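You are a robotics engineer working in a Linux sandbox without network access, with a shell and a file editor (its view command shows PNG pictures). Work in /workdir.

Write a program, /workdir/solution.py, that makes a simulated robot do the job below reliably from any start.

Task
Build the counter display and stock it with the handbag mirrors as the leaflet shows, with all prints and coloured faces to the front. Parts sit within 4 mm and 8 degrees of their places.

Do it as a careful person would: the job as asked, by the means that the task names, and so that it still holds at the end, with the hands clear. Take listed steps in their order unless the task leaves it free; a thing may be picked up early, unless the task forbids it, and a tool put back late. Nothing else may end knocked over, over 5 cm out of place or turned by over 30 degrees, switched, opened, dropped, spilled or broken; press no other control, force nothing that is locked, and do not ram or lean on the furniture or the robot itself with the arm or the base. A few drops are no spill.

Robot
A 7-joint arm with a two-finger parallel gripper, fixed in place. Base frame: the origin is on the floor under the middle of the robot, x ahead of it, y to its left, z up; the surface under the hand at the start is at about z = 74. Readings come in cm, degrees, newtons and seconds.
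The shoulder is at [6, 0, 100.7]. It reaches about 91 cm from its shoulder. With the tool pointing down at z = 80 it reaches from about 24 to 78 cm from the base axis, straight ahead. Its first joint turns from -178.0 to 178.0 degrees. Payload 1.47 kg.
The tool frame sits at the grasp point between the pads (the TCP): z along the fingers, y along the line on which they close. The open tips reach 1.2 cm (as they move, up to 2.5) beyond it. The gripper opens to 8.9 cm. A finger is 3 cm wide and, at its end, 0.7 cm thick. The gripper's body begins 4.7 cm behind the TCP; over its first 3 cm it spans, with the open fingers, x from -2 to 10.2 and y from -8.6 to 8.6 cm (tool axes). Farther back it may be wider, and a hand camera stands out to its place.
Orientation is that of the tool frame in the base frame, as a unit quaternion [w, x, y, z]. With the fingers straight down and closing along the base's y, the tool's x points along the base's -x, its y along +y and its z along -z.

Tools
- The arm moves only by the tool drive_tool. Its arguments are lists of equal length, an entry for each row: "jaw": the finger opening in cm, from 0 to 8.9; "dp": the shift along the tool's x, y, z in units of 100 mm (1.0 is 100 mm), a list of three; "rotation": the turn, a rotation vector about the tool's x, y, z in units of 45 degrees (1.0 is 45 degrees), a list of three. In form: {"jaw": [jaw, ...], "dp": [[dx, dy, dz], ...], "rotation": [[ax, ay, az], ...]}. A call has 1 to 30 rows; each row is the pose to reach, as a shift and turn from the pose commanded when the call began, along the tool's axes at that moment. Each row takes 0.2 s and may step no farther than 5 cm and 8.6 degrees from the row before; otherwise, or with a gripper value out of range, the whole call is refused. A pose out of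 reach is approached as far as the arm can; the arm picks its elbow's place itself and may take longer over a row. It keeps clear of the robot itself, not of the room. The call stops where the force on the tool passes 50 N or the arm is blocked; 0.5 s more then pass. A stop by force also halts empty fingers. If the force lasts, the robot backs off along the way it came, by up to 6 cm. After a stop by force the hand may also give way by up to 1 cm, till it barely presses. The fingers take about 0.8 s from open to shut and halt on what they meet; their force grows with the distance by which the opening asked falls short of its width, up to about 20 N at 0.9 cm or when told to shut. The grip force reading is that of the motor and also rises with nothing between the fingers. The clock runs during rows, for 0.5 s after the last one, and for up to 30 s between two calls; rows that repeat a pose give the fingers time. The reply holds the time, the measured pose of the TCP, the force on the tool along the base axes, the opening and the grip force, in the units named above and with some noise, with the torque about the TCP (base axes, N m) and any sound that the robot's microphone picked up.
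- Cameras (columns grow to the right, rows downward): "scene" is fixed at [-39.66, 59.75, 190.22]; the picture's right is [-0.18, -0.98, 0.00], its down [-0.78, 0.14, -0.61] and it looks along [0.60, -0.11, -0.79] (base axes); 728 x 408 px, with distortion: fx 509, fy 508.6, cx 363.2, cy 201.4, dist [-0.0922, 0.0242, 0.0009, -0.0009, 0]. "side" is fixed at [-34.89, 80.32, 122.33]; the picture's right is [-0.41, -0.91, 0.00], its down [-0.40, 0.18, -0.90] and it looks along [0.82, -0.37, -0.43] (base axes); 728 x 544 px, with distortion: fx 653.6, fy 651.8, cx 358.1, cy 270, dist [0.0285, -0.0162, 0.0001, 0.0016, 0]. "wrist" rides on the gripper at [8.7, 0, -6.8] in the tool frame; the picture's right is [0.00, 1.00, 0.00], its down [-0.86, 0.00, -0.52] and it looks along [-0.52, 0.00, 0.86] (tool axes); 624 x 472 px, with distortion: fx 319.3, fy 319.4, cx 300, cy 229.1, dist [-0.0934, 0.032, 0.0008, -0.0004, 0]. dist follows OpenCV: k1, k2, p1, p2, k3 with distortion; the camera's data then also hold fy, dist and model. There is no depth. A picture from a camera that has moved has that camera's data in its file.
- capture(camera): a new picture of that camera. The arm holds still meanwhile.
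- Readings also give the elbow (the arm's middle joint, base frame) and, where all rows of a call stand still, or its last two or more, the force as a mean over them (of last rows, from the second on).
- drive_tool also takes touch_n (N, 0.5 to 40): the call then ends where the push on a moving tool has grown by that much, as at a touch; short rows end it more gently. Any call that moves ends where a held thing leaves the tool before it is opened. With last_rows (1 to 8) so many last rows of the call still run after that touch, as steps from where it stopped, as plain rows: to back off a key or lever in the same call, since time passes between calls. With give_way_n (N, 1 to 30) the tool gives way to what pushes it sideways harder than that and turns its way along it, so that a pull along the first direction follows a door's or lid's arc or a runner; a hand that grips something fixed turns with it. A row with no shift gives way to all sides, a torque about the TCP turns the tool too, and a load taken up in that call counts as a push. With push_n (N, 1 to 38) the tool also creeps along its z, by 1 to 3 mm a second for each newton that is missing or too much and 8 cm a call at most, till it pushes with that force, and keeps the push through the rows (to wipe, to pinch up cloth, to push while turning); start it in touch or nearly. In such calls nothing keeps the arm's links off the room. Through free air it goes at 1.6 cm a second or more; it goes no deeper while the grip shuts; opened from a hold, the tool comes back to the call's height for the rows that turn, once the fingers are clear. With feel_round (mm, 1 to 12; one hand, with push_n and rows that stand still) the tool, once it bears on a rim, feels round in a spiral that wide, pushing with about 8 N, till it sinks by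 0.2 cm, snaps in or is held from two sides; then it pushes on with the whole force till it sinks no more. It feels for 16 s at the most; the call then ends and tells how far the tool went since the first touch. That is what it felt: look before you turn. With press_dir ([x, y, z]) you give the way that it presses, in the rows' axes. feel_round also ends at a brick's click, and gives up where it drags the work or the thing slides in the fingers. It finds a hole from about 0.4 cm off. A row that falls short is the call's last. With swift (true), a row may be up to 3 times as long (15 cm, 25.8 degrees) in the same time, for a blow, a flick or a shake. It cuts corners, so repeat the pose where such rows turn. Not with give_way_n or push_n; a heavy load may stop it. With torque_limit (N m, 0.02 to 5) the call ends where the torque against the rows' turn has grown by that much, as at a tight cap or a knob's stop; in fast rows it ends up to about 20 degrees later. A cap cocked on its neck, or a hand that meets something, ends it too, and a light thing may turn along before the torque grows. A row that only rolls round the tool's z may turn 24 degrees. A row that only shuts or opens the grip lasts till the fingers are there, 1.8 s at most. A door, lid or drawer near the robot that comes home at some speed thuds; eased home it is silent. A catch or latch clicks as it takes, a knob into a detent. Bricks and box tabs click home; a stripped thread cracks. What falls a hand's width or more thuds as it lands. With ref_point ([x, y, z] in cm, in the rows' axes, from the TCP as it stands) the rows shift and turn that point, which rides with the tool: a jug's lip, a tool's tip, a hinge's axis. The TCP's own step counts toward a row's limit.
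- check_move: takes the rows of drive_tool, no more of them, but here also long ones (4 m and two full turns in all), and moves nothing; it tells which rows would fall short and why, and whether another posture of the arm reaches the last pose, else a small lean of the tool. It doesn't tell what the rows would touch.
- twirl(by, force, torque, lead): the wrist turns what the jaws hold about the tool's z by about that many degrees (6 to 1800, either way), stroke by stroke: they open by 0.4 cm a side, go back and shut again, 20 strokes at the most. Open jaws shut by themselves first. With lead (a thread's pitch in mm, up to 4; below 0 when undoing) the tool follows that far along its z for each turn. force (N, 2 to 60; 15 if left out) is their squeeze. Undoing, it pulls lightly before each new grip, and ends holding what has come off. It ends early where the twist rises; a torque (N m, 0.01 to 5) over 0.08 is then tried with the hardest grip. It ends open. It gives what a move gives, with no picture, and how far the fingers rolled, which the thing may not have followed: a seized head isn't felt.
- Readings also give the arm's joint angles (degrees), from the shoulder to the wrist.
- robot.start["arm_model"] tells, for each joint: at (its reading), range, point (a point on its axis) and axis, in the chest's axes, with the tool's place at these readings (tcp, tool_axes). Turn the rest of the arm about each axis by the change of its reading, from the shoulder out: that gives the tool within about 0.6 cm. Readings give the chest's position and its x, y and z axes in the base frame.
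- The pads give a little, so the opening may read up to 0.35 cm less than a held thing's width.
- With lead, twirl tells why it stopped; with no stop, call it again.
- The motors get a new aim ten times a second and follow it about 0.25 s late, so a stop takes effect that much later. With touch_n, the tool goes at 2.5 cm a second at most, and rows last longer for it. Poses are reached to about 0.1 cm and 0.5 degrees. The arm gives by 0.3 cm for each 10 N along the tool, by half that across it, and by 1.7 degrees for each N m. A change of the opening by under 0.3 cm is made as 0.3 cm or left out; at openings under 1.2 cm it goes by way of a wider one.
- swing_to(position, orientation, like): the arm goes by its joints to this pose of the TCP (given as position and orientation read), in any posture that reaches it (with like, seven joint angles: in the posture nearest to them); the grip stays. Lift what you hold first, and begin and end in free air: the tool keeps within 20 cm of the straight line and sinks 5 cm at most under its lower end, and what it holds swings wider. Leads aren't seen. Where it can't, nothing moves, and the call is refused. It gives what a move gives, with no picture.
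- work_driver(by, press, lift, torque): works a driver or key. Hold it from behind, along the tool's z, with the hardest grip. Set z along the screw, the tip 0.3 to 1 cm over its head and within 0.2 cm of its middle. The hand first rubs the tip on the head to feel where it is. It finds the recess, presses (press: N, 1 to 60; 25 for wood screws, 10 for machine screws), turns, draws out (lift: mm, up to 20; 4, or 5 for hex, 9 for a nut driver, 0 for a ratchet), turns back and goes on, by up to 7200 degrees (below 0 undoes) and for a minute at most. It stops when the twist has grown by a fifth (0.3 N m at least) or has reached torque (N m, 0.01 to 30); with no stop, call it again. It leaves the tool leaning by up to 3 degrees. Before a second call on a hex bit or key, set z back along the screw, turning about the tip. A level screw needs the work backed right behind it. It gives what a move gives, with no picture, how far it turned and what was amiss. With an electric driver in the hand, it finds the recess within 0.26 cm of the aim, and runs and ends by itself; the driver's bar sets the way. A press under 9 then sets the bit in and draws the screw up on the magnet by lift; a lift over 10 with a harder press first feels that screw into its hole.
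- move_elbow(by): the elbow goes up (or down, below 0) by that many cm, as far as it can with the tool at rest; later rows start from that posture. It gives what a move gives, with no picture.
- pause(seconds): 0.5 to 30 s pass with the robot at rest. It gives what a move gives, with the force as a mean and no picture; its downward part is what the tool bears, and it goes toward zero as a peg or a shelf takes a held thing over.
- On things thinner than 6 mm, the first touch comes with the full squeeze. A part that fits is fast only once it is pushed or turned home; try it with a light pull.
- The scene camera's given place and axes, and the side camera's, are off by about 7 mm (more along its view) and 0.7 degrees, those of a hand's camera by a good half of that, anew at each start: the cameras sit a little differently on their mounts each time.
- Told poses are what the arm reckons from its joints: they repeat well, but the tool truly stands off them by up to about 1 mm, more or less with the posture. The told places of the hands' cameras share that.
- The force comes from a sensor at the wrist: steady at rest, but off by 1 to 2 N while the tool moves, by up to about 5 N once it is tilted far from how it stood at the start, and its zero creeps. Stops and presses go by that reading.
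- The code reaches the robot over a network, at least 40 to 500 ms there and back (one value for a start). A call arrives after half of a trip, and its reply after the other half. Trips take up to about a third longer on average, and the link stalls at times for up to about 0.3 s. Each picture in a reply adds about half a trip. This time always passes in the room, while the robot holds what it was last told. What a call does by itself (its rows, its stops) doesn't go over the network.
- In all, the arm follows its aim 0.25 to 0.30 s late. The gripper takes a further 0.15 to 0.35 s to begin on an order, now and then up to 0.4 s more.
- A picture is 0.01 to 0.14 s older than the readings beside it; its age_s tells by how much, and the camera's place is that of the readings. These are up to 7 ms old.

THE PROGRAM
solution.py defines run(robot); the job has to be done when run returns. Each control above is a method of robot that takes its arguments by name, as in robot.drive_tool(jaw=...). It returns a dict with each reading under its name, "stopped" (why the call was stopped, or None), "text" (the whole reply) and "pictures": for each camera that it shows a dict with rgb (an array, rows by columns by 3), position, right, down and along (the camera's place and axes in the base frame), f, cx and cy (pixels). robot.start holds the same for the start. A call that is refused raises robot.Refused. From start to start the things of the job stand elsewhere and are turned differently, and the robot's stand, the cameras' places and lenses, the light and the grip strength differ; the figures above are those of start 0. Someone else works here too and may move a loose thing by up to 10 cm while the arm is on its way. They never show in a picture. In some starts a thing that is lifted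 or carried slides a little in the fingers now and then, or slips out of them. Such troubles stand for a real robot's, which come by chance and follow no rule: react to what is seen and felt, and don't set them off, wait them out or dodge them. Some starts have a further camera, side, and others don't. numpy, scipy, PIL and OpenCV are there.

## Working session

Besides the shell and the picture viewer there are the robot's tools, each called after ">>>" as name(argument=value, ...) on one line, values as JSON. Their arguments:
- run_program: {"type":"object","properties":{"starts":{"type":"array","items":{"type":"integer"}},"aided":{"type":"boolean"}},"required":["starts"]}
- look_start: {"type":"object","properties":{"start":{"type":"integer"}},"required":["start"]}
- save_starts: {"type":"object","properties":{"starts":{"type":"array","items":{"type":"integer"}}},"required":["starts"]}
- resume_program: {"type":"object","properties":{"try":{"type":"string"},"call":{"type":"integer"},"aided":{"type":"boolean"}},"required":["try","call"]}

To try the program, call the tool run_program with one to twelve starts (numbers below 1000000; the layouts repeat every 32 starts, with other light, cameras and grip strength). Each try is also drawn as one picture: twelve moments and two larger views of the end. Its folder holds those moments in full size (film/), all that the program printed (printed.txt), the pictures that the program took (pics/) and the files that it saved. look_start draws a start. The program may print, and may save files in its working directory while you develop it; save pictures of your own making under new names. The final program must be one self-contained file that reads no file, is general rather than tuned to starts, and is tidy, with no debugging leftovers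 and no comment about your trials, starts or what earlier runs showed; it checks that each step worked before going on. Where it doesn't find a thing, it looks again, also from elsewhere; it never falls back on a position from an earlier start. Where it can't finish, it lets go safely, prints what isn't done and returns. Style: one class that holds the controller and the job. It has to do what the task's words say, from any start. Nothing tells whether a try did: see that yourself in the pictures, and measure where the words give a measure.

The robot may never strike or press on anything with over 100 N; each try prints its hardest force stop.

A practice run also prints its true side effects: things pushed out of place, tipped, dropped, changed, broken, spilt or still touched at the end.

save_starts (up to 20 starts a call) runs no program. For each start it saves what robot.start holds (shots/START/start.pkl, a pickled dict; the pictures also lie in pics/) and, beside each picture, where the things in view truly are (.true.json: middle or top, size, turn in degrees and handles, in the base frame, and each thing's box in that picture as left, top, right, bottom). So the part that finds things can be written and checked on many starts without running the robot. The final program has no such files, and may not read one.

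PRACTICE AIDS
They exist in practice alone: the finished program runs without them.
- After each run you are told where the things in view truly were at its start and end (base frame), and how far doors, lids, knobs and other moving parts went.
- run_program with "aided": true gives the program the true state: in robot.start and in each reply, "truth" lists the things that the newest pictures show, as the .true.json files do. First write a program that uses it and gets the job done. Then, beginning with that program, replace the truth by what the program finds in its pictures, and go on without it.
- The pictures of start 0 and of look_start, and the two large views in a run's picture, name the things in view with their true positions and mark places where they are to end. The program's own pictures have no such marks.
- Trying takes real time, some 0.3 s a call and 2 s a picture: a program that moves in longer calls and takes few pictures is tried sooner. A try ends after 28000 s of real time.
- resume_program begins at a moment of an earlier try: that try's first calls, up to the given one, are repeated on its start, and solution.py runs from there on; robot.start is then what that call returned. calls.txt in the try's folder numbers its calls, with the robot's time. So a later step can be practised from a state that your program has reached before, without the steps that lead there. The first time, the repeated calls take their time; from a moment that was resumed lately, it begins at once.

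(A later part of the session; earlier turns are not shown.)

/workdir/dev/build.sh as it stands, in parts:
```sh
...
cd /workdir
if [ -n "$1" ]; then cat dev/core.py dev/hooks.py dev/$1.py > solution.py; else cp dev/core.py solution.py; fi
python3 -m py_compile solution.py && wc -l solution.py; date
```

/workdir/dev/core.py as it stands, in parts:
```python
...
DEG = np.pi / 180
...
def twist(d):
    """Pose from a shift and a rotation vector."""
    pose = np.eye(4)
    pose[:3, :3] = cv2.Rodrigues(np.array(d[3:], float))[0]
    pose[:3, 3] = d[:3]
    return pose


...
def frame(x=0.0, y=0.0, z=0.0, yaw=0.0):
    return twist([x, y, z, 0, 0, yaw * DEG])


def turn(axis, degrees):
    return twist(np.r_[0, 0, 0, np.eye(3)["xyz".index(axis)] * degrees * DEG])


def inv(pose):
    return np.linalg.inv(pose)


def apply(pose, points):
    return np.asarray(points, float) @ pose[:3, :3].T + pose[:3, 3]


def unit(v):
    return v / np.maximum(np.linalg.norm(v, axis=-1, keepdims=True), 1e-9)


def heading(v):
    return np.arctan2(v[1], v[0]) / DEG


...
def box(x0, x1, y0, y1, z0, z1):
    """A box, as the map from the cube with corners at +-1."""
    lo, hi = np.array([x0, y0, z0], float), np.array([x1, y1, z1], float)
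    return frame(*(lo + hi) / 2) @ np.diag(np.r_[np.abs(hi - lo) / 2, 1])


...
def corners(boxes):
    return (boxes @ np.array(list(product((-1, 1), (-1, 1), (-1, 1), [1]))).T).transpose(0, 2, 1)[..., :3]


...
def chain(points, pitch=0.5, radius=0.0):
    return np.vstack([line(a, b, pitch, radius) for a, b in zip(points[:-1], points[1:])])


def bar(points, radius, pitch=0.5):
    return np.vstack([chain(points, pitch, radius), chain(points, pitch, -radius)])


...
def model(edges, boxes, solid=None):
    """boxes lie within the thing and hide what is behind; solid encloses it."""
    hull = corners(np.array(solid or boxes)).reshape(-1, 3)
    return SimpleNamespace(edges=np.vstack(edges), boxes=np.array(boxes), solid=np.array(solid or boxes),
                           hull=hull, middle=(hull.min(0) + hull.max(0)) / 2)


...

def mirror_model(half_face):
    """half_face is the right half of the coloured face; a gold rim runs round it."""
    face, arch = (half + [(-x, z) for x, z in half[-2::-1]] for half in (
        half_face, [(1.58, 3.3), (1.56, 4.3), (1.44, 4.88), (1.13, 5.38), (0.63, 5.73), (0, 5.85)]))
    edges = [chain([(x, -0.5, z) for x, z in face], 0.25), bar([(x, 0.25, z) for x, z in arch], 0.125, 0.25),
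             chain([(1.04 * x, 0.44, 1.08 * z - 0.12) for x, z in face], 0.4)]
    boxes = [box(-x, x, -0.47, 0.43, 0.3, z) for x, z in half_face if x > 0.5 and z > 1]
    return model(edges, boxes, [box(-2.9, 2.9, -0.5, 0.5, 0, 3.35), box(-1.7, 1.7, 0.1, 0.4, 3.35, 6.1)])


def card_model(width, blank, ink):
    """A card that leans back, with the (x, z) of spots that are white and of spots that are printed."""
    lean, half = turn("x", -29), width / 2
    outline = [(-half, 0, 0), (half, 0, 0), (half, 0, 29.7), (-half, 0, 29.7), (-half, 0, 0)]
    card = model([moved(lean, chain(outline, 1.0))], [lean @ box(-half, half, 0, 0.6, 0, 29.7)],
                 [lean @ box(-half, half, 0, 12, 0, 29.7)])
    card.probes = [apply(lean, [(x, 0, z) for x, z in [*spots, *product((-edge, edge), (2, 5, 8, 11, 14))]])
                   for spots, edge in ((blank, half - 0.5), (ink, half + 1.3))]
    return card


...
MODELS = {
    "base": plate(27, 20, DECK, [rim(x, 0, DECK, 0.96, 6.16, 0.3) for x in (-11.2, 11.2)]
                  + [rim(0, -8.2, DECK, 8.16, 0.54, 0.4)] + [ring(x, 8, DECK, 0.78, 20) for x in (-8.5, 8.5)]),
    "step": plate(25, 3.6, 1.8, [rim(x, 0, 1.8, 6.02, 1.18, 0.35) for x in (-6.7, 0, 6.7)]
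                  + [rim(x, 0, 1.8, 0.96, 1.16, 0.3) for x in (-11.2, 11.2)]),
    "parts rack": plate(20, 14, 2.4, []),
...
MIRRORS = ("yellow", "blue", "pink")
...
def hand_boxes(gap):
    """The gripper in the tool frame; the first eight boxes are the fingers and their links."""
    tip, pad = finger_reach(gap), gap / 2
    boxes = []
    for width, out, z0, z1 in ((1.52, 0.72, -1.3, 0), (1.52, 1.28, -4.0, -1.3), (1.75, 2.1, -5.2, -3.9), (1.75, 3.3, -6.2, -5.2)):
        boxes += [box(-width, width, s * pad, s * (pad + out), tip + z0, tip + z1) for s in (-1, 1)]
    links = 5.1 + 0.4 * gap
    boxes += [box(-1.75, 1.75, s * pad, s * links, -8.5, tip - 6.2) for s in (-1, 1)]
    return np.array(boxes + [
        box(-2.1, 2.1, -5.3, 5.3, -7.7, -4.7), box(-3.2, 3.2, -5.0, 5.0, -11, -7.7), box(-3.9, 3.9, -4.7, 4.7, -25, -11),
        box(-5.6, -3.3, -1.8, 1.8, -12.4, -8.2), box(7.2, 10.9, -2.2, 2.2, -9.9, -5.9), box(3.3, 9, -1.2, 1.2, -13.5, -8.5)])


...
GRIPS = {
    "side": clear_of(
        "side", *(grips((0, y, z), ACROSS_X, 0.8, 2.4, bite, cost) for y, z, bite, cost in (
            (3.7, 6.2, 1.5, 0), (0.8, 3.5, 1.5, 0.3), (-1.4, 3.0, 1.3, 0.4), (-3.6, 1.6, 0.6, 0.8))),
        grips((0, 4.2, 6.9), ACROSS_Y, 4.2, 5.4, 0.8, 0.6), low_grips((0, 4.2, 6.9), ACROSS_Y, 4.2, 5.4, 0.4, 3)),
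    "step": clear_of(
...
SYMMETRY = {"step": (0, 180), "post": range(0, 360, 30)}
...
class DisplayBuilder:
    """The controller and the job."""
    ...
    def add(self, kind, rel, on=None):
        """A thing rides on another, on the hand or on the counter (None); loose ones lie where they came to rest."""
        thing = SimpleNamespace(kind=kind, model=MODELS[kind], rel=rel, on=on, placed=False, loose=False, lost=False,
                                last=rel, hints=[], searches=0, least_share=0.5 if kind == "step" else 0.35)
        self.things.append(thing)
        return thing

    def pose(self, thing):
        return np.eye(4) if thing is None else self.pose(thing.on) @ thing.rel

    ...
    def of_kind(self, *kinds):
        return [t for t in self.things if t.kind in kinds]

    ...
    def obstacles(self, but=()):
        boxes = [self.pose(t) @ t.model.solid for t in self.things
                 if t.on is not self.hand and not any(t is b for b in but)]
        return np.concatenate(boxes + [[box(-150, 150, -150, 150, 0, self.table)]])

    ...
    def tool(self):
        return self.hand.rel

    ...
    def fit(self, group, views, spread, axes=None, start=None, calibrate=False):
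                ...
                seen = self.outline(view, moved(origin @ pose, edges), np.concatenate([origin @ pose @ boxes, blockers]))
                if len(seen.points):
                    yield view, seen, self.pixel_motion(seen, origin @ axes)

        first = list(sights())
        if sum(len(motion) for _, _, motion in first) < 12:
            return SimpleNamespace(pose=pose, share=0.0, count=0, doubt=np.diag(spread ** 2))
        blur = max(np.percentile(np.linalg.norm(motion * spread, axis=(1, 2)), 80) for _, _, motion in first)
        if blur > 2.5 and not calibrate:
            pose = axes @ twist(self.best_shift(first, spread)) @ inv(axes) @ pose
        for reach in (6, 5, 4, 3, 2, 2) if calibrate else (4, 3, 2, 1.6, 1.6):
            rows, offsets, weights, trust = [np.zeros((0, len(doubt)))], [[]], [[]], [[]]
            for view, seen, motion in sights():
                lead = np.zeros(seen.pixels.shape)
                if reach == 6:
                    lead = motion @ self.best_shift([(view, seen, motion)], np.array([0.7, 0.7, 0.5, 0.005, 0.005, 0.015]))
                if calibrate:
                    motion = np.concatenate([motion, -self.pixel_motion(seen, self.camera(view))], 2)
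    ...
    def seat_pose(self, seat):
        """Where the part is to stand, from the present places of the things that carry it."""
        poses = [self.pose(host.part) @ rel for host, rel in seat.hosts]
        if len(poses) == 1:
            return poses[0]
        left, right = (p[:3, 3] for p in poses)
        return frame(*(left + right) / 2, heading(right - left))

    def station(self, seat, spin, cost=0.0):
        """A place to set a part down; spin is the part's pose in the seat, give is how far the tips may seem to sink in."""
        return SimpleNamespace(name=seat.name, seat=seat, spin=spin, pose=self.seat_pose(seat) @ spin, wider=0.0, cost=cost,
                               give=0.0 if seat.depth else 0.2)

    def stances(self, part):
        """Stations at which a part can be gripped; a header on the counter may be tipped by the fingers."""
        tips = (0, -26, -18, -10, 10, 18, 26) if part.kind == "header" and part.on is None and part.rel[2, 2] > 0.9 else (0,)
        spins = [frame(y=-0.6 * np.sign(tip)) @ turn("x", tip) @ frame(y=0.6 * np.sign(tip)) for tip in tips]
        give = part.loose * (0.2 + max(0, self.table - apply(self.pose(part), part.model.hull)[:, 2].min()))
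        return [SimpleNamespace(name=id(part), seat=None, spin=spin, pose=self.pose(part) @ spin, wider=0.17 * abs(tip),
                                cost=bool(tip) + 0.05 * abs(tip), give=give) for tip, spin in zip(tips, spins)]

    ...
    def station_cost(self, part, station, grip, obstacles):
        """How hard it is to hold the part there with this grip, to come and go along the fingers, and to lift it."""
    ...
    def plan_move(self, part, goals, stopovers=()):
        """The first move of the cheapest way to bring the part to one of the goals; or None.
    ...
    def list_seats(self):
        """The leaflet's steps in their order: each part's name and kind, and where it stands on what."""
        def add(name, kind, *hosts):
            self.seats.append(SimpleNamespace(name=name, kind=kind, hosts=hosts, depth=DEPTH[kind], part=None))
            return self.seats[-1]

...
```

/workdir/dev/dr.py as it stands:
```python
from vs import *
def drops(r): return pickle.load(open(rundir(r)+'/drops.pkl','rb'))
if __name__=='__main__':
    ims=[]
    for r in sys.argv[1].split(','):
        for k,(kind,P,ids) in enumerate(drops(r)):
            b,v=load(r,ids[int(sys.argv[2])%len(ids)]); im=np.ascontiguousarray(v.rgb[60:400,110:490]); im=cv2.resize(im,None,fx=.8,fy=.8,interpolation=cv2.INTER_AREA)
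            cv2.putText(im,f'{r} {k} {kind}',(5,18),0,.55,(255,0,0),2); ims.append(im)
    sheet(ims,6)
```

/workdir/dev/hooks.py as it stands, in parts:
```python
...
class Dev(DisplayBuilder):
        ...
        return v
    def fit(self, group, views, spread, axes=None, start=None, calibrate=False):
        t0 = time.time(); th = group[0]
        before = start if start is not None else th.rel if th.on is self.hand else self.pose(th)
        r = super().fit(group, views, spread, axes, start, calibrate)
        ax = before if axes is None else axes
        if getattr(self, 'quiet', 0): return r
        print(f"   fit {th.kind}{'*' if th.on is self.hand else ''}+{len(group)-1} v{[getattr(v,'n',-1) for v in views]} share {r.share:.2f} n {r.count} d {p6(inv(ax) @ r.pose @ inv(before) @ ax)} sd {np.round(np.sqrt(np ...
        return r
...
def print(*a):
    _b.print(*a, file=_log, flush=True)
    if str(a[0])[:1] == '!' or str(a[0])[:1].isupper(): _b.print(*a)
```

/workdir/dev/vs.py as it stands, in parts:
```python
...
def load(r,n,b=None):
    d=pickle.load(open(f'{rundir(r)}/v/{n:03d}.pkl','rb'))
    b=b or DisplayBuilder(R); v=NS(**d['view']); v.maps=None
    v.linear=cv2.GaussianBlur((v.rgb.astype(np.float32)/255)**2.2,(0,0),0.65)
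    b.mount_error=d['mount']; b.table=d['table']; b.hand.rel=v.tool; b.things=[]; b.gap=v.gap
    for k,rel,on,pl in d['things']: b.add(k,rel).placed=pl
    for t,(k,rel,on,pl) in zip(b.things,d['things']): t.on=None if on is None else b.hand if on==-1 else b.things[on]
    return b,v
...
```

View /workdir/tmp/a.png

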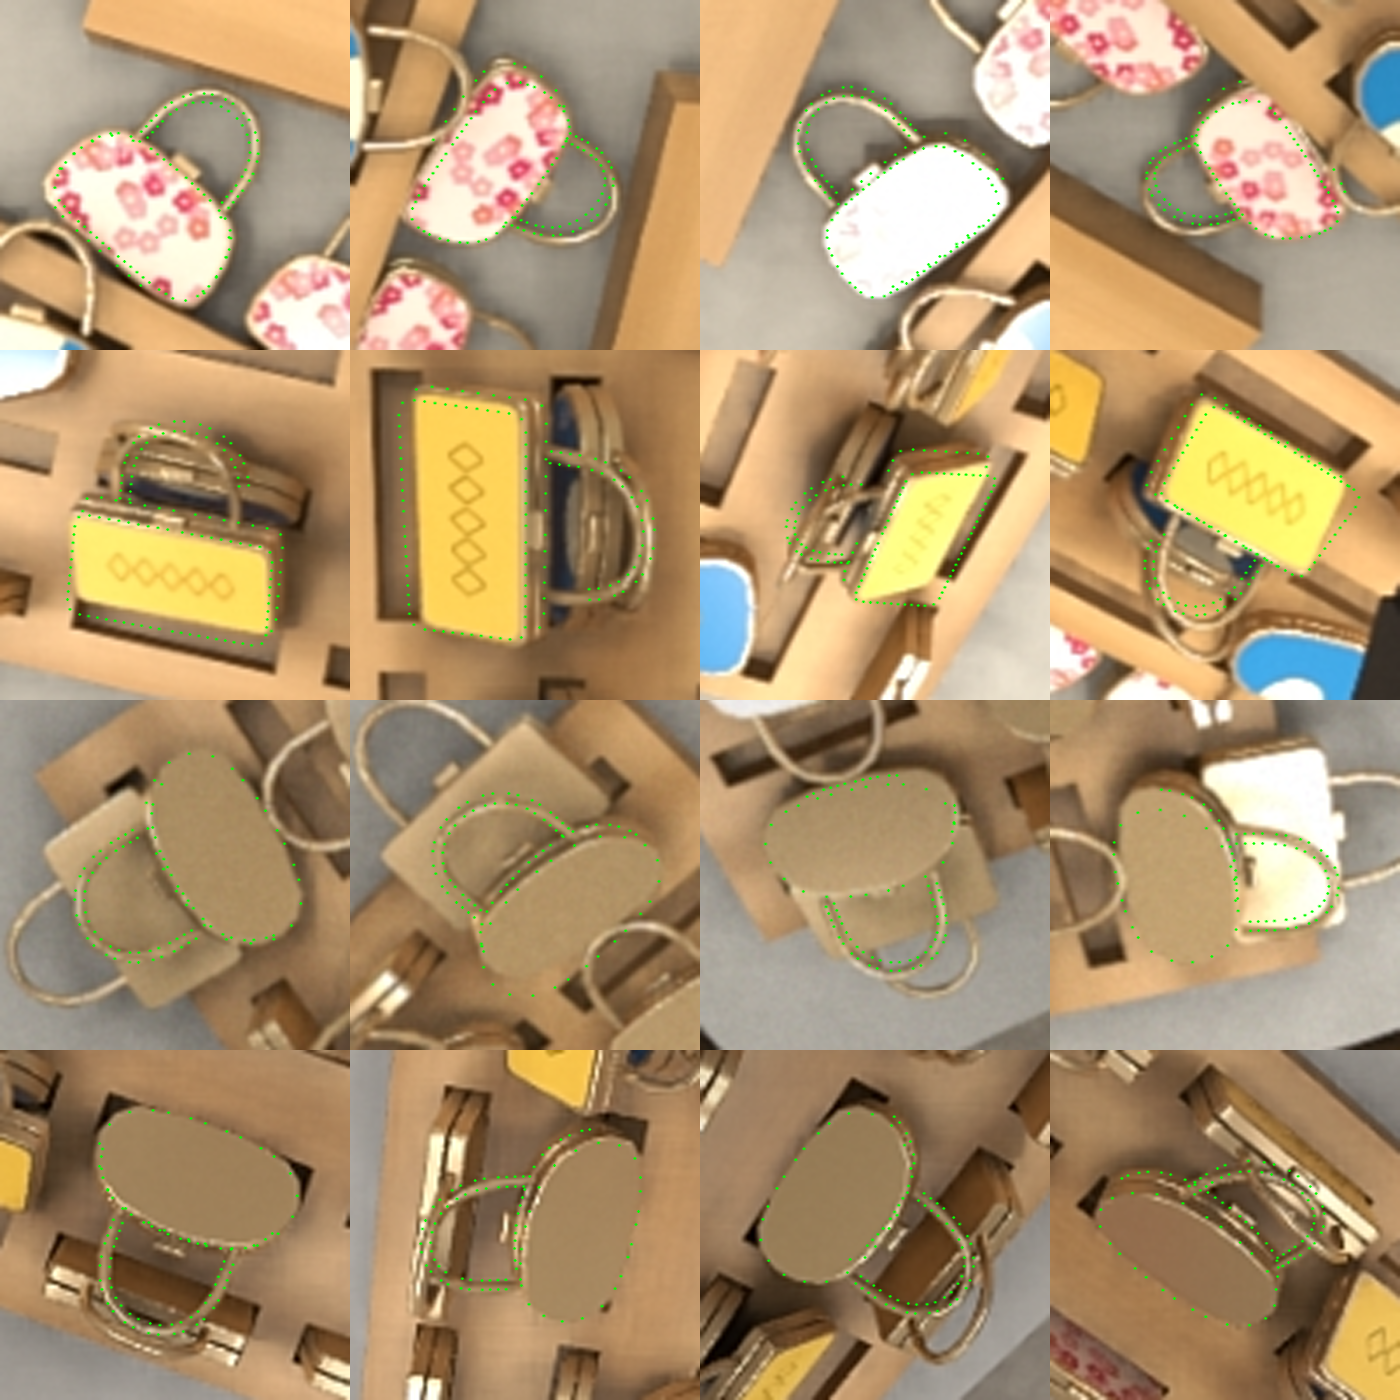

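```bash
cd /workdir/dev; python3 - <<'EOF'
s=open('core.py').read()
s=s.replace("def fit(self, group, views, spread, axes=None, start=None, calibrate=False):","def fit(self, group, views, spread, axes=None, start=None, calibrate=False, hunt=True):")
s=s.replace("        if blur > 2.5 and not calibrate:\n","        if blur > 2.5 and hunt and not calibrate:\n")
open('core.py','w').write(s)
s=open('hooks.py').read()
s=s.replace("start=None, calibrate=False):","start=None, calibrate=False, hunt=True):").replace("axes, start, calibrate)","axes, start, calibrate, hunt)")
open('hooks.py','w').write(s)
EOF
cat > t_m4.py <<'EOF'
from dr import *
import time
F={}
for f in 'abc': F.update(pickle.load(open(f'/workdir/tmp/d{f}.pkl','rb')))
FACES={"yellow":[(0, 0.13), (2.55, 0.14), (2.73, 0.35), (2.62, 2.95), (2.45, 3.15), (0, 3.16)],
 "blue":[(0, 0.2), (1.0, 0.24), (2.0, 0.45), (2.5, 0.85), (2.73, 1.42), (2.62, 1.95), (2.3, 2.5),(1.8, 2.88), (1.1, 3.08), (0, 3.18)],
 "pink":[(0, 0.13), (1.5, 0.15), (2.3, 0.27), (2.6, 0.6), (2.72, 1.35), (2.6, 2.0), (2.4, 2.55),(2.0, 2.95), (1.3, 3.1), (0, 3.15)]}
def mm(half_face,var):
    face, arch = (half + [(-x, z) for x, z in half[-2::-1]] for half in (
        half_face, [(1.58, 3.3), (1.56, 4.3), (1.44, 4.88), (1.13, 5.38), (0.63, 5.73), (0, 5.85)]))
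    edges = [chain([(x, -0.5, z) for x, z in face], 0.25), bar([(x, 0.25, z) for x, z in arch], 0.125, 0.25),
             chain([(1.04 * x, 0.44, 1.08 * z - 0.12) for x, z in face], 0.25 if var&4 else 0.4)]
    boxes = [box(-x, x, -0.47, 0.43, 0.3, z) for x, z in half_face if x > 0.5 and z > 1]
    if var&1:
        boxes += [box(-2.85,2.85,-0.49,-0.45,0,3.3)]
    if var&2:
        edges += [chain([(1.05 * x, -0.4, 1.1 * z - 0.16) for x, z in face], 0.4)]
    return model(edges, boxes, [box(-2.9, 2.9, -0.5, 0.5, 0, 3.35), box(-1.7, 1.7, 0.1, 0.4, 3.35, 6.1)])
def polish(b,part,V,N):
    mid=lambda P:frame(*apply(P,part.model.middle))
    def go(P):
        f=b.fit([part],V,(.3,.3,.3,8,8,8),mid(P),P,hunt=False); f.weight=(f.share-.3)*np.sqrt(f.count); return f
    best=go(part.rel)
    for k in range(N):
        M=mid(best.pose); f=go(M@twist(b.random.normal(0,1,6)*[.1,.1,.1,.08,.08,.08])@inv(M)@best.pose)
        if f.share>best.share: best=f
    return best
var=int(sys.argv[1]); N=int(sys.argv[2])
for k in FACES: C.MODELS[k]=mm(FACES[k],var)
E=[];S=[];t0=time.time()
for (r,k),(share,P) in sorted(F.items()):
    kind,P0,ids=drops(r)[k]
    if kind not in MIRRORS: continue
    b=DisplayBuilder(R); V=[load(r,n,b)[1] for n in ids]
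    T=[t for v in V for t in v.truth if t['name']=='handbag mirror']; c=apply(P,[0,0,3.05])
    t=min(T,key=lambda t:np.linalg.norm(c-t['centre']))
    if np.linalg.norm(c-t['centre'])>.8: continue
    part=b.add(kind,P); f=polish(b,part,V,N)
    E.append(np.arccos(f.pose[2,2])/DEG-t['tilt']); S.append(f.share)
print(var,N,np.round(E).astype(int).tolist(),'mean abs %.1f'%np.abs(E).mean(),'share %.2f'%np.mean(S),'min %.2f'%min(S),'%.0fs'%(time.time()-t0))
EOF
(python3 t_m4.py 0 0; python3 t_m4.py 0 15; python3 t_m4.py 1 15;python3 t_m4.py 5 15 ) & (python3 t_m4.py 3 15; python3 t_m4.py 7 15;  python3 t_m4.py 4 15) ; wait
```

```text
0 0 [-1, 1, 5, 14, -3, 1, 4, 1, 11, 0, 5, 2, 0, -1, -2, -7, 1, 0, 1, 2, 0, -1, 2, 3, 2, -1] mean abs 2.7 share 0.74 min 0.56 1s
3 15 [0, 1, 2, 1, -2, 1, 5, 1, 11, 0, 5, 0, -4, 2, 7, -1, -1, -1, 1, 2, 0, 0, -1, 1, 1, -1] mean abs 2.0 share 0.75 min 0.59 12s
0 15 [0, 1, -1, 5, -3, 1, 3, 1, 11, 0, 5, 2, 3, -2, -3, -1, 1, -2, 4, 2, 1, -1, 2, 8, -2, -1] mean abs 2.5 share 0.76 min 0.59 11s
7 15 [0, 1, 1, 1, -2, 1, 4, 0, 1, 0, 5, -1, -4, 1, 6, -2, -1, -1, 2, 2, 0, 0, -1, 2, 2, -1] mean abs 1.7 share 0.76 min 0.58 12s
1 15 [3, 0, 6, 5, -2, 0, 5, 0, 1, -1, 5, 2, 4, -2, -2, -2, -1, -1, 4, 1, 0, -1, 2, -1, 0, -1] mean abs 2.0 share 0.77 min 0.58 11s
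5 15 [0, 1, 5, 5, -2, 0, 4, 0, 1, -1, 5, 2, 4, -2, -3, -1, -1, -1, 3, 2, 0, -1, 2, 4, 1, -1] mean abs 1.9 share 0.77 min 0.58 12s
4 15 [3, 1, -1, 5, -3, 1, 3, 1, 1, 0, 5, 1, 3, -2, -4, -9, 1, -1, 4, 2, 0, -2, 2, 4, -1, -1] mean abs 2.4 share 0.76 min 0.58 12s
```

```bash
cd /workdir/dev; cat > t_m5.py <<'EOF'
"""refine mirror outlines from drops with known tilt"""
from dr import *
F={}
for f in 'abc': F.update(pickle.load(open(f'/workdir/tmp/d{f}.pkl','rb')))
FACES={"yellow":[(0, 0.13), (2.55, 0.14), (2.73, 0.35), (2.62, 2.95), (2.45, 3.15), (0, 3.16)],
 "blue":[(0, 0.2), (1.0, 0.24), (2.0, 0.45), (2.5, 0.85), (2.73, 1.42), (2.62, 1.95), (2.3, 2.5),(1.8, 2.88), (1.1, 3.08), (0, 3.18)],
 "pink":[(0, 0.13), (1.5, 0.15), (2.3, 0.27), (2.6, 0.6), (2.72, 1.35), (2.6, 2.0), (2.4, 2.55),(2.0, 2.95), (1.3, 3.1), (0, 3.15)]}
ARCH=[(1.58, 3.3), (1.56, 4.3), (1.44, 4.88), (1.13, 5.38), (0.63, 5.73), (0, 5.85)]
full=lambda h:h+[(-x,z) for x,z in h[-2::-1]]
def mm(half,p):
    face=full(half); arch=full([(x*p['ax'],3.3+(z-3.3)*p['az']) for x,z in ARCH])
    G=[chain([(x,-0.5,z) for x,z in face],.25), bar([(x,p['ay'],z) for x,z in arch],p['ar'],.25),
       chain([(p['bx']*x,p['by'],p['bz']*(z-1.65)+p['b0']) for x,z in face],.25),chain([(p['rx']*x,p['ry'],p['rz']*(z-1.65)+p['b0']) for x,z in face],.4)]
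    boxes=[box(-x,x,-0.47,0.43,0.3,z) for x,z in half if x>.5 and z>1]+[box(-2.85,2.85,-0.49,-0.45,0,3.3)]
    return model(G,boxes,[box(-2.9,2.9,-.5,.5,0,3.35),box(-1.7,1.7,.1,.4,3.35,6.1)])
cases=[]
for (r,k),(share,P) in sorted(F.items()):
    kind,P0,ids=drops(r)[k]
    if kind not in MIRRORS or r=='18_14': continue
    b=DisplayBuilder(R); V=[load(r,n,b)[1] for n in ids]
    T=[t for v in V for t in v.truth if t['name']=='handbag mirror']; c=apply(P,[0,0,3.05])
    t=min(T,key=lambda t:np.linalg.norm(c-t['centre']))
    if np.linalg.norm(c-t['centre'])>.8 or t['tilt']<20: continue
    for v in V: v.rgb=v.rgb
    cases.append([b,V,b.add(kind,P),t['tilt'],(r,k)])
def score(p,keep=False):
    S=[]
    for b,V,part,tilt,_ in cases:
        part.model=mm(FACES[part.kind],p); P=part.rel; M=frame(*apply(P,[0,0,3.05]))
        ax=unit(np.cross([0,0,1],P[:3,2])); P=M@twist(np.r_[0,0,0,ax*(tilt*DEG-np.arccos(P[2,2]))])@inv(M)@P
        f=b.fit([part],V,(.3,.3,.3,.1,4,4),P@frame(z=3.05),P,hunt=False); S.append(f.share)
        if keep: part.rel=f.pose
    return np.mean(S)
p=dict(ax=1,az=1,ay=.25,ar=.125,bx=1.04,by=.44,bz=1.08,b0=1.66,rx=1.05,ry=-.4,rz=1.1)
step=dict(ax=.02,az=.025,ay=.04,ar=.015,bx=.012,by=.04,bz=.02,b0=.03,rx=.012,ry=.05,rz=.02)
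for _ in range(3): best=score(p,True)
print(len(cases),best)
for it in range(3):
    for k in p:
        lo,hi=(score({**p,k:p[k]+s*step[k]}) for s in (-1,1))
        den=lo-2*best+hi; d=np.clip(.5*(lo-hi)/den,-1.3,1.3) if den<0 else np.sign(hi-lo)
        p[k]+=d*step[k]; best=score(p,True)
    print(round(best,3),{k:round(float(x),3) for k,x in p.items()},flush=True)
EOF
python3 t_m5.py
```

```text
22 0.7475890236906022
0.771 {'ax': 1.026, 'az': 1.032, 'ay': 0.247, 'ar': 0.113, 'bx': 1.053, 'by': 0.426, 'bz': 1.074, 'b0': 1.687, 'rx': 1.062, 'ry': -0.335, 'rz': 1.074}
0.777 {'ax': 1.018, 'az': 1.027, 'ay': 0.243, 'ar': 0.108, 'bx': 1.055, 'by': 0.421, 'bz': 1.073, 'b0': 1.72, 'rx': 1.064, 'ry': -0.34, 'rz': 1.054}
0.774 {'ax': 1.017, 'az': 1.025, 'ay': 0.252, 'ar': 0.127, 'bx': 1.054, 'by': 0.425, 'bz': 1.07, 'b0': 1.723, 'rx': 1.062, 'ry': -0.335, 'rz': 1.054}
```

```bash
cd /workdir; for f in runs/01[6-9]_*/log.txt; do grep -H "left the tool" $f | cut -c1-110; done | grep reply; head -c 1500 runs/019_start37/calls.txt; grep -n "left the tool" runs/019_start37/calls.txt | head; ls runs/019_start37
```

```text
runs/016_start35/log.txt:   reply t 254.9 stopped in row 6: the held thing left the tool; the commanded pose i
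runs/016_start37/log.txt:   reply t 785.5 stopped in row 6: the held thing left the tool; the commanded pose i
runs/017_start41/log.txt:   reply t 631.1 stopped in row 4: the held thing left the tool; the commanded pose i
runs/018_start12/log.txt:   reply t 322.3 stopped in row 6: the held thing left the tool; the commanded pose i
runs/018_start12/log.txt:   reply t 482.2 stopped in row 6: the held thing left the tool; the commanded pose i
runs/018_start14/log.txt:   reply t 173.9 stopped in row 6: the held thing left the tool; the commanded pose i
runs/018_start14/log.txt:   reply t 546.9 stopped in row 4: the held thing left the tool; the commanded pose i
runs/019_start12/log.txt:   reply t 95.7 stopped in row 5: the held thing left the tool; the commanded pose is
runs/019_start14/log.txt:   reply t 525.1 stopped in row 5: the held thing left the tool; the commanded pose i
runs/019_start35/log.txt:   reply t 451.4 stopped in row 5: the held thing left the tool; the commanded pose i
runs/019_start36/log.txt:   reply t 239.3 the held thing left the tool; the commanded pose is now the measured
runs/019_start36/log.txt:   reply t 668.3 stopped in row 4: the held thing left the tool; the commanded pose i
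runs/019_start36/log.txt:   reply t 1226.5 the held thing left the tool; the commanded pose is now the measure
runs/019_start37/log.txt:   reply t 285.6 the held thing left the tool; the commanded pose is now the measured
runs/019_start37/log.txt:   reply t 371.5 the held thing left the tool; the commanded pose is now the measured
1 1.9 s drive_tool
2 5.7 s swing_to
3 6.8 s drive_tool
4 6.9 s capture
5 9.7 s drive_tool
6 9.8 s capture
7 11.5 s swing_to
8 12.6 s drive_tool
9 12.7 s capture
10 15.5 s drive_tool
11 15.6 s capture
12 17.3 s swing_to
13 18.4 s drive_tool
14 18.5 s capture
15 21.3 s drive_tool
16 21.4 s capture
17 38.7 s swing_to
18 40.6 s swing_to
19 42.5 s drive_tool
20 42.6 s capture
21 44.6 s swing_to
22 45.7 s drive_tool
23 45.9 s capture
24 49.1 s swing_to
25 50.1 s drive_tool
26 50.3 s capture
27 54.0 s drive_tool
28 54.2 s capture
29 58.5 s swing_to
30 59.6 s drive_tool
31 59.7 s capture
32 61.6 s swing_to
33 62.6 s drive_tool
34 62.8 s capture
35 66.8 s swing_to
36 70.6 s swing_to
37 71.6 s drive_tool
38 71.8 s capture
39 73.9 s drive_tool
40 75.8 s drive_tool
41 79.6 s swing_to
42 81.2 s drive_tool
43 81.4 s capture
44 82.7 s drive_tool
45 85.6 s drive_tool
46 85.7 s capture
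47 87.0 s drive_tool
48 88.5 s drive_tool
49 90.4 s drive_tool
50 90.5 s capture
51 92.2 s drive_tool
52 95.7 s swing_to
53 96.7 s drive_tool
54 96.9 s capture
55 98.2 s drive_tool
56 100.3 s drive_tool
57 100.4 s capture
58 101.7 s drive_tool
59 106.0 s drive_tool
60 107.3 s drive_tool
61 109.3 s drive_tool
62 109.5 s capture
63 110.7 s drive_tool
64 112.8 s drive_tool
65 119.7 s swing_to
66 121.5 s drive_tool
67 121.7 s capture
68 123.0 s drive_tool
69 126.1 s drive_tool
70 126.2 s capture
71 127.5 s drive_tool
72 129.0 s drive_tool
73 130.9 s drive_tool
74 131.0 s capture
75 133.6 s drive_tool
76 137.7 s swicalls.txt
film
film.png
log.txt
pics
printed.txt
solution.py
v
```

```bash
cd /workdir/dev; python3 - <<'EOF'
s=open('core.py').read()
a=s.index("def mirror_model"); b=s.index("def card_model")
s=s[:a]+'''def mirror_model(half_face):
    """half_face is the right half of the coloured face; a gold rim runs round it."""
    face, arch = (half + [(-x, z) for x, z in half[-2::-1]] for half in (
        half_face, [(1.6, 3.3), (1.58, 4.32), (1.46, 4.91), (1.15, 5.42), (0.64, 5.78), (0, 5.9)]))
    edges = [chain([(x, -0.5, z) for x, z in face], 0.25), bar([(x, 0.25, z) for x, z in arch], 0.125, 0.25),
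             chain([(1.054 * x, 0.425, 1.07 * z - 0.07) for x, z in face], 0.25),
             chain([(1.06 * x, -0.34, 1.055 * z - 0.05) for x, z in face], 0.4)]
    boxes = [box(-x, x, -0.47, 0.41, 0.3, z) for x, z in half_face if x > 0.5 and z > 1] + [box(-2.85, 2.85, -0.49, -0.45, 0, 3.3)]
    return model(edges, boxes, [box(-2.9, 2.9, -0.5, 0.5, 0, 3.35), box(-1.7, 1.7, 0.1, 0.4, 3.35, 6.1)])


'''+s[b:]
s=s.replace("((1.52, 0.72, -1.3, 0), (1.52, 1.28, -4.0, -1.3),","((1.52, 0.75, -0.6, 0), (1.52, 1.28, -4.0, -0.6),")
open('core.py','w').write(s)
EOF
cat > t_p1.py <<'EOF'
from vs import *
import time
b,v=load('19_37',68); b.base=b.things[0]
b.area=np.array([t.rel[:2,3] for t in b.things if t.on is None and t.kind not in('post',)])
b.list_seats()
for s in b.seats[:5]:
    s.part=min(b.of_kind(s.kind),key=lambda t:np.linalg.norm(b.pose(t)[:3,3]-b.seat_pose(s)[:3,3]))
for t in b.of_kind('post'): print(t.on, t.rel.round(2)); t.loose=True
seat=b.seats[5]
goals=[b.station(seat,turn('z',a)) for a in SYMMETRY['post']]
print(len(GRIPS['post']))
for part in b.of_kind('post'):
    part.rel=part.rel@turn('z',heading(part.rel[2,:2])+90)
    st=b.stances(part)[0]; ob=b.obstacles([part])
    for g in GRIPS['post']:
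        T=st.pose@g.tool
        if T[2,2]<0.1:
            low=corners(T@hand_boxes(g.width))[...,2].min()-b.table
            if low+st.give>0:
                c=b.station_cost(part,st,g,ob); cg=min(b.station_cost(part,s,g,ob) for s in goals) if c<99 else -1
                print(g.cost,(g.tool@g.pinch)[:3,3].round(1),'z',g.tool[:3,2].round(2),'x',g.tool[:3,0].round(2),'low %.2f'%low,'c %.1f'%c,'goal %.1f'%cg)
    print(b.plan_move(part,goals))
EOF
python3 t_p1.py
```

```text
None [[ 1.000e+00 -0.000e+00  2.000e-02  5.127e+01]
 [-2.000e-02 -1.000e-02  1.000e+00 -1.781e+01]
 [ 0.000e+00 -1.000e+00 -1.000e-02  7.484e+01]
 [ 0.000e+00  0.000e+00  0.000e+00  1.000e+00]]
None [[ -0.99  -0.    -0.12  74.86]
 [ -0.12   0.     0.99 -15.7 ]
 [  0.     1.    -0.    74.69]
 [  0.     0.     0.     1.  ]]
240
3 [ 0.  0. 10.] z [0. 1. 0.] x [ 0.  0. -1.] low 0.06 c inf goal -1.0
3 [ 0.  0. 10.] z [-0.  1. -0.] x [-0.  0.  1.] low 0.06 c inf goal -1.0
3 [ 0.  0. 10.] z [ 0.    0.34 -0.94] x [-0.   -0.94 -0.34] low -0.17 c inf goal -1.0
3 [ 0.  0. 10.] z [ 0.    0.57 -0.82] x [-0.   -0.82 -0.57] low 0.03 c inf goal -1.0
3 [ 0.  0. 10.] z [ 0.    0.71 -0.71] x [-0.   -0.71 -0.71] low 0.02 c inf goal -1.0
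3 [ 0.  0. 10.] z [ 0.    0.82 -0.57] x [-0.   -0.57 -0.82] low 0.03 c inf goal -1.0
3 [ 0.  0. 10.] z [ 0.    0.94 -0.34] x [-0.   -0.34 -0.94] low 0.08 c inf goal -1.0
3 [ 0.  0. 10.] z [-0.    0.34  0.94] x [ 0.   -0.94  0.34] low -0.01 c inf goal -1.0
3 [ 0.  0. 10.] z [-0.    0.57  0.82] x [ 0.   -0.82  0.57] low 0.03 c inf goal -1.0
3 [ 0.  0. 10.] z [-0.    0.71  0.71] x [ 0.   -0.71  0.71] low 0.02 c inf goal -1.0
3 [ 0.  0. 10.] z [-0.    0.82  0.57] x [ 0.   -0.57  0.82] low 0.03 c inf goal -1.0
3 [ 0.  0. 10.] z [-0.    0.94  0.34] x [ 0.   -0.34  0.94] low 0.09 c inf goal -1.0
3 [ 0.  0. 10.] z [0.   0.94 0.34] x [ 0.    0.34 -0.94] low 0.09 c inf goal -1.0
3 [ 0.  0. 10.] z [0.   0.82 0.57] x [ 0.    0.57 -0.82] low 0.03 c inf goal -1.0
3 [ 0.  0. 10.] z [-0.    0.94 -0.34] x [-0.    0.34  0.94] low 0.08 c inf goal -1.0
3 [ 0.  0. 10.] z [-0.    0.82 -0.57] x [-0.    0.57  0.82] low 0.03 c inf goal -1.0
3 [ 0.  0. 13.] z [0. 1. 0.] x [ 0.  0. -1.] low 0.03 c inf goal -1.0
3 [ 0.  0. 13.] z [-0.  1. -0.] x [-0.  0.  1.] low 0.03 c inf goal -1.0
3 [ 0.  0. 13.] z [ 0.    0.34 -0.94] x [-0.   -0.94 -0.34] low -0.19 c inf goal -1.0
3 [ 0.  0. 13.] z [ 0.    0.57 -0.82] x [-0.   -0.82 -0.57] low 0.01 c inf goal -1.0
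3 [ 0.  0. 13.] z [ 0.    0.71 -0.71] x [-0.   -0.71 -0.71] low 0.00 c inf goal -1.0
3 [ 0.  0. 13.] z [ 0.    0.82 -0.57] x [-0.   -0.57 -0.82] low 0.01 c inf goal -1.0
3 [ 0.  0. 13.] z [ 0.    0.94 -0.34] x [-0.   -0.34 -0.94] low 0.06 c inf goal -1.0
3 [ 0.  0. 13.] z [-0.    0.57  0.82] x [ 0.   -0.82  0.57] low 0.01 c inf goal -1.0
3 [ 0.  0. 13.] z [-0.    0.71  0.71] x [ 0.   -0.71  0.71] low 0.00 c inf goal -1.0
3 [ 0.  0. 13.] z [-0.    0.82  0.57] x [ 0.   -0.57  0.82] low 0.01 c inf goal -1.0
3 [ 0.  0. 13.] z [-0.    0.94  0.34] x [ 0.   -0.34  0.94] low 0.07 c inf goal -1.0
3 [ 0.  0. 13.] z [0.   0.94 0.34] x [ 0.    0.34 -0.94] low 0.07 c inf goal -1.0
3 [ 0.  0. 13.] z [0.   0.82 0.57] x [ 0.    0.57 -0.82] low 0.01 c inf goal -1.0
3 [ 0.  0. 13.] z [-0.    0.94 -0.34] x [-0.    0.34  0.94] low 0.06 c inf goal -1.0
3 [ 0.  0. 13.] z [-0.    0.82 -0.57] x [-0.    0.57  0.82] low 0.01 c inf goal -1.0
None
3 [ 0.  0. 10.] z [0. 1. 0.] x [ 0.  0. -1.] low -0.03 c inf goal -1.0
3 [ 0.  0. 10.] z [-0.  1. -0.] x [-0.  0.  1.] low -0.03 c inf goal -1.0
3 [ 0.  0. 10.] z [ 0.    0.34 -0.94] x [-0.   -0.94 -0.34] low -0.20 c inf goal -1.0
3 [ 0.  0. 10.] z [ 0.    0.57 -0.82] x [-0.   -0.82 -0.57] low -0.06 c inf goal -1.0
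3 [ 0.  0. 10.] z [ 0.    0.71 -0.71] x [-0.   -0.71 -0.71] low -0.07 c inf goal -1.0
3 [ 0.  0. 10.] z [ 0.    0.82 -0.57] x [-0.   -0.57 -0.82] low -0.06 c inf goal -1.0
3 [ 0.  0. 10.] z [ 0.    0.94 -0.34] x [-0.   -0.34 -0.94] low -0.01 c inf goal -1.0
3 [ 0.  0. 10.] z [-0.    0.34  0.94] x [ 0.   -0.94  0.34] low -0.17 c inf goal -1.0
3 [ 0.  0. 10.] z [-0.    0.57  0.82] x [ 0.   -0.82  0.57] low -0.06 c inf goal -1.0
3 [ 0.  0. 10.] z [-0.    0.71  0.71] x [ 0.   -0.71  0.71] low -0.07 c inf goal -1.0
3 [ 0.  0. 10.] z [-0.    0.82  0.57] x [ 0.   -0.57  0.82] low -0.06 c inf goal -1.0
3 [ 0.  0. 10.] z [-0.    0.94  0.34] x [ 0.   -0.34  0.94] low -0.01 c inf goal -1.0
3 [ 0.  0. 10.] z [0.   0.94 0.34] x [ 0.    0.34 -0.94] low -0.01 c inf goal -1.0
3 [ 0.  0. 10.] z [0.   0.82 0.57] x [ 0.    0.57 -0.82] low -0.06 c inf goal -1.0
3 [ 0.  0. 10.] z [-0.    0.94 -0.34] x [-0.    0.34  0.94] low -0.01 c inf goal -1.0
3 [ 0.  0. 10.] z [-0.    0.82 -0.57] x [-0.    0.57  0.82] low -0.06 c inf goal -1.0
3 [ 0.  0. 13.] z [0. 1. 0.] x [ 0.  0. -1.] low -0.03 c inf goal -1.0
3 [ 0.  0. 13.] z [-0.  1. -0.] x [-0.  0.  1.] low -0.03 c inf goal -1.0
3 [ 0.  0. 13.] z [ 0.    0.34 -0.94] x [-0.   -0.94 -0.34] low -0.20 c inf goal -1.0
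3 [ 0.  0. 13.] z [ 0.    0.57 -0.82] x [-0.   -0.82 -0.57] low -0.07 c inf goal -1.0
3 [ 0.  0. 13.] z [ 0.    0.71 -0.71] x [-0.   -0.71 -0.71] low -0.08 c inf goal -1.0
3 [ 0.  0. 13.] z [ 0.    0.82 -0.57] x [-0.   -0.57 -0.82] low -0.07 c inf goal -1.0
3 [ 0.  0. 13.] z [ 0.    0.94 -0.34] x [-0.   -0.34 -0.94] low -0.01 c 1.2 goal 0.4
3 [ 0.  0. 13.] z [-0.    0.57  0.82] x [ 0.   -0.82  0.57] low -0.07 c inf goal -1.0
3 [ 0.  0. 13.] z [-0.    0.71  0.71] x [ 0.   -0.71  0.71] low -0.08 c inf goal -1.0
3 [ 0.  0. 13.] z [-0.    0.82  0.57] x [ 0.   -0.57  0.82] low -0.07 c inf goal -1.0
3 [ 0.  0. 13.] z [-0.    0.94  0.34] x [ 0.   -0.34  0.94] low -0.01 c inf goal -1.0
3 [ 0.  0. 13.] z [0.   0.94 0.34] x [ 0.    0.34 -0.94] low -0.01 c inf goal -1.0
3 [ 0.  0. 13.] z [0.   0.82 0.57] x [ 0.    0.57 -0.82] low -0.07 c inf goal -1.0
3 [ 0.  0. 13.] z [-0.    0.94 -0.34] x [-0.    0.34  0.94] low -0.01 c inf goal -1.0
3 [ 0.  0. 13.] z [-0.    0.82 -0.57] x [-0.    0.57  0.82] low -0.07 c inf goal -1.0
namespace(part=namespace(kind='post', model=namespace(edges=array([[ 0.        ,  0.        ,  0.56923077, ...,  0.        ,
         1.        ,  0.7       ],
       [ 0.        ,  0.        ,  1.06153846, ...,  0.        ,
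         1.        ,  0.7       ],
       [ 0.        ,  0.        ,  1.55384615, ...,  0.        ,
         1.        ,  0.7       ],
       ...,
       [ 0.66648882, -0.17858514, 16.28      , ...,  0.96592583,
         0.        ,  0.        ],
       [ 0.67951735, -0.11981724, 16.28      , ...,  0.98480775,
         0.        ,  0.        ],
       [ 0.68737434, -0.06013746, 16.28      , ...,  0.9961947 ,
         0.        ,  0.        ]], shape=(176, 7)), boxes=array([[[ 0.5  ,  0.   ,  0.   ,  0.   ],
        [ 0.   ,  0.5  ,  0.   ,  0.   ],
        [ 0.   ,  0.   ,  8.125,  8.125],
        [ 0.   ,  0.   ,  0.   ,  1.   ]],

       [[ 0.22 ,  0.   ,  0.   ,  0.   ],
        [ 0.   ,  0.22 ,  0.   ,  0.   ],
        [ 0.   ,  0.   ,  1.65 , 17.65 ],
        [ 0.   ,  0.   ,  0.   ,  1.   ]]]), solid=array([[[ 0.68,  0.  ,  0.  ,  0.  ],
        [ 0.  ,  0.68,  0.  ,  0.  ],
        [ 0.  ,  0.  ,  8.15,  8.15],
        [ 0.  ,  0.  ,  0.  ,  1.  ]],

       [[ 0.32,  0.  ,  0.  ,  0.  ],
        [ 0.  ,  0.32,  0.  ,  0.  ],
        [ 0.  ,  0.  ,  1.65, 17.65],
        [ 0.  ,  0.  ,  0.  ,  1.  ]]]), hull=array([[-0.68, -0.68,  0.  ],
       [-0.68, -0.68, 16.3 ],
       [-0.68,  0.68,  0.  ],
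       [-0.68,  0.68, 16.3 ],
       [ 0.68, -0.68,  0.  ],
       [ 0.68, -0.68, 16.3 ],
       [ 0.68,  0.68,  0.  ],
       [ 0.68,  0.68, 16.3 ],
       [-0.32, -0.32, 16.  ],
       [-0.32, -0.32, 19.3 ],
       [-0.32,  0.32, 16.  ],
       [-0.32,  0.32, 19.3 ],
       [ 0.32, -0.32, 16.  ],
       [ 0.32, -0.32, 19.3 ],
       [ 0.32,  0.32, 16.  ],
       [ 0.32,  0.32, 19.3 ]]), middle=array([0.  , 0.  , 9.65])), rel=array([[ 9.92711964e-01,  1.67666933e-04, -1.20511113e-01,
         7.48617942e+01],
       [ 1.20511230e-01, -1.38115735e-03,  9.92711003e-01,
        -1.57011787e+01],
       [ 9.50534393e-17, -9.99999032e-01, -1.39129717e-03,
         7.46904675e+01],
       [ 0.00000000e+00,  0.00000000e+00,  0.00000000e+00,
         1.00000000e+00]]), on=None, placed=False, loose=True, lost=False, last=array([[-9.92711976e-01, -6.02759707e-05, -1.20511113e-01,
         7.48617942e+01],
       [-1.20511079e-01,  1.39419417e-03,  9.92711003e-01,
        -1.57011787e+01],
       [ 1.08179272e-04,  9.99999026e-01, -1.39129717e-03,
         7.46904675e+01],
       [ 0.00000000e+00,  0.00000000e+00,  0.00000000e+00,
         1.00000000e+00]]), hints=[], searches=0, least_share=0.35), grip=namespace(tool=array([[-2.09426937e-17, -1.00000000e+00,  5.75395780e-17,
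        -1.38114974e-16],
       [-3.42020143e-01,  6.12323400e-17,  9.39692621e-01,
        -2.25558870e+00],
       [-9.39692621e-01,  0.00000000e+00, -3.42020143e-01,
         1.27099656e+01],
       [ 0.00000000e+00,  0.00000000e+00,  0.00000000e+00,
         1.00000000e+00]]), pinch=array([[ 1.        ,  0.        ,  0.        , -1.044     ],
       [ 0.        ,  1.        ,  0.        ,  0.        ],
       [ 0.        ,  0.        ,  1.        ,  2.02036243],
       [ 0.        ,  0.        ,  0.        ,  1.        ]]), width=1.4, opening=3.2, cost=3), start=namespace(name=139826482344720, seat=None, spin=array([[1., 0., 0., 0.],
       [0., 1., 0., 0.],
       [0., 0., 1., 0.],
       [0., 0., 0., 1.]]), pose=array([[ 9.92711964e-01,  1.67666933e-04, -1.20511113e-01,
         7.48617942e+01],
       [ 1.20511230e-01, -1.38115735e-03,  9.92711003e-01,
        -1.57011787e+01],
       [ 9.50534393e-17, -9.99999032e-01, -1.39129717e-03,
         7.46904675e+01],
       [ 0.00000000e+00,  0.00000000e+00,  0.00000000e+00,
         1.00000000e+00]]), wider=0.0, cost=0.0, give=np.float64(0.286977094210539)), end=namespace(name='left post', seat=namespace(name='left post', kind='post', hosts=((namespace(part=namespace(kind='base', model=namespace(edges=array([[-12.97402597, -10.        ,   2.1       , ...,   0.        ,
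          0.        ,   0.        ],
       [-12.27272727, -10.        ,   2.1       , ...,   0.        ,
          0.        ,   0.        ],
       [-11.57142857, -10.        ,   2.1       , ...,   0.        ,
          0.        ,   0.        ],
       ...,
       [  8.9584725 ,   7.36896674,   2.1       , ...,   0.58778525,
          0.        ,   0.        ],
       [  9.13103326,   7.5415275 ,   2.1       , ...,   0.80901699,
          0.        ,   0.        ],
       [  9.24182408,   7.75896674,   2.1       , ...,   0.95105652,
          0.        ,   0.        ]], shape=(384, 7)), boxes=array([[[13.5 ,  0.  ,  0.  ,  0.  ],
        [ 0.  , 10.  ,  0.  ,  0.  ],
        [ 0.  ,  0.  ,  1.05,  1.05],
        [ 0.  ,  0.  ,  0.  ,  1.  ]]]), solid=array([[[13.5 ,  0.  ,  0.  ,  0.  ],
        [ 0.  , 10.  ,  0.  ,  0.  ],
        [ 0.  ,  0.  ,  1.05,  1.05],
        [ 0.  ,  0.  ,  0.  ,  1.  ]]]), hull=array([[-13.5, -10. ,   0. ],
       [-13.5, -10. ,   2.1],
       [-13.5,  10. ,   0. ],
       [-13.5,  10. ,   2.1],
       [ 13.5, -10. ,   0. ],
       [ 13.5, -10. ,   2.1],
       [ 13.5,  10. ,   0. ],
       [ 13.5,  10. ,   2.1]]), middle=array([0.  , 0.  , 1.05])), rel=array([[ 2.39636448e-02, -9.99712656e-01,  5.90563610e-04,
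         4.04863585e+01],
       [ 9.99712334e-01,  2.39642174e-02,  9.82281239e-04,
        -1.06875144e+01],
       [-9.96151382e-04,  5.66854686e-04,  9.99999343e-01,
         7.40640303e+01],
       [ 0.00000000e+00,  0.00000000e+00,  0.00000000e+00,
         1.00000000e+00]]), on=None, placed=False, loose=False, lost=False, last=array([[ 2.39636448e-02, -9.99712656e-01,  5.90563610e-04,
         4.04863585e+01],
       [ 9.99712334e-01,  2.39642174e-02,  9.82281239e-04,
        -1.06875144e+01],
       [-9.96151382e-04,  5.66854686e-04,  9.99999343e-01,
         7.40640303e+01],
       [ 0.00000000e+00,  0.00000000e+00,  0.00000000e+00,
         1.00000000e+00]]), hints=[], searches=0, least_share=0.35)), array([[ 1. ,  0. ,  0. , -8.5],
       [ 0. ,  1. ,  0. ,  8. ],
       [ 0. ,  0. ,  1. ,  0.7],
       [ 0. ,  0. ,  0. ,  1. ]])),), depth=1.4, part=None), spin=array([[-0.8660254,  0.5      ,  0.       ,  0.       ],
       [-0.5      , -0.8660254,  0.       ,  0.       ],
       [ 0.       ,  0.       ,  1.       ,  0.       ],
       [ 0.       ,  0.       ,  0.       ,  1.       ]]), pose=array([[ 4.79103203e-01,  8.77758379e-01,  5.90563610e-04,
         3.22853796e+01],
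       [-8.77758387e-01,  4.79102546e-01,  9.82281239e-04,
        -1.89926679e+01],
       [ 5.79265059e-04, -9.88986250e-04,  9.99999343e-01,
         7.47770320e+01],
       [ 0.00000000e+00,  0.00000000e+00,  0.00000000e+00,
         1.00000000e+00]]), wider=0.0, cost=0.0, give=0.0), cost=np.float64(8.286065461596834))
```

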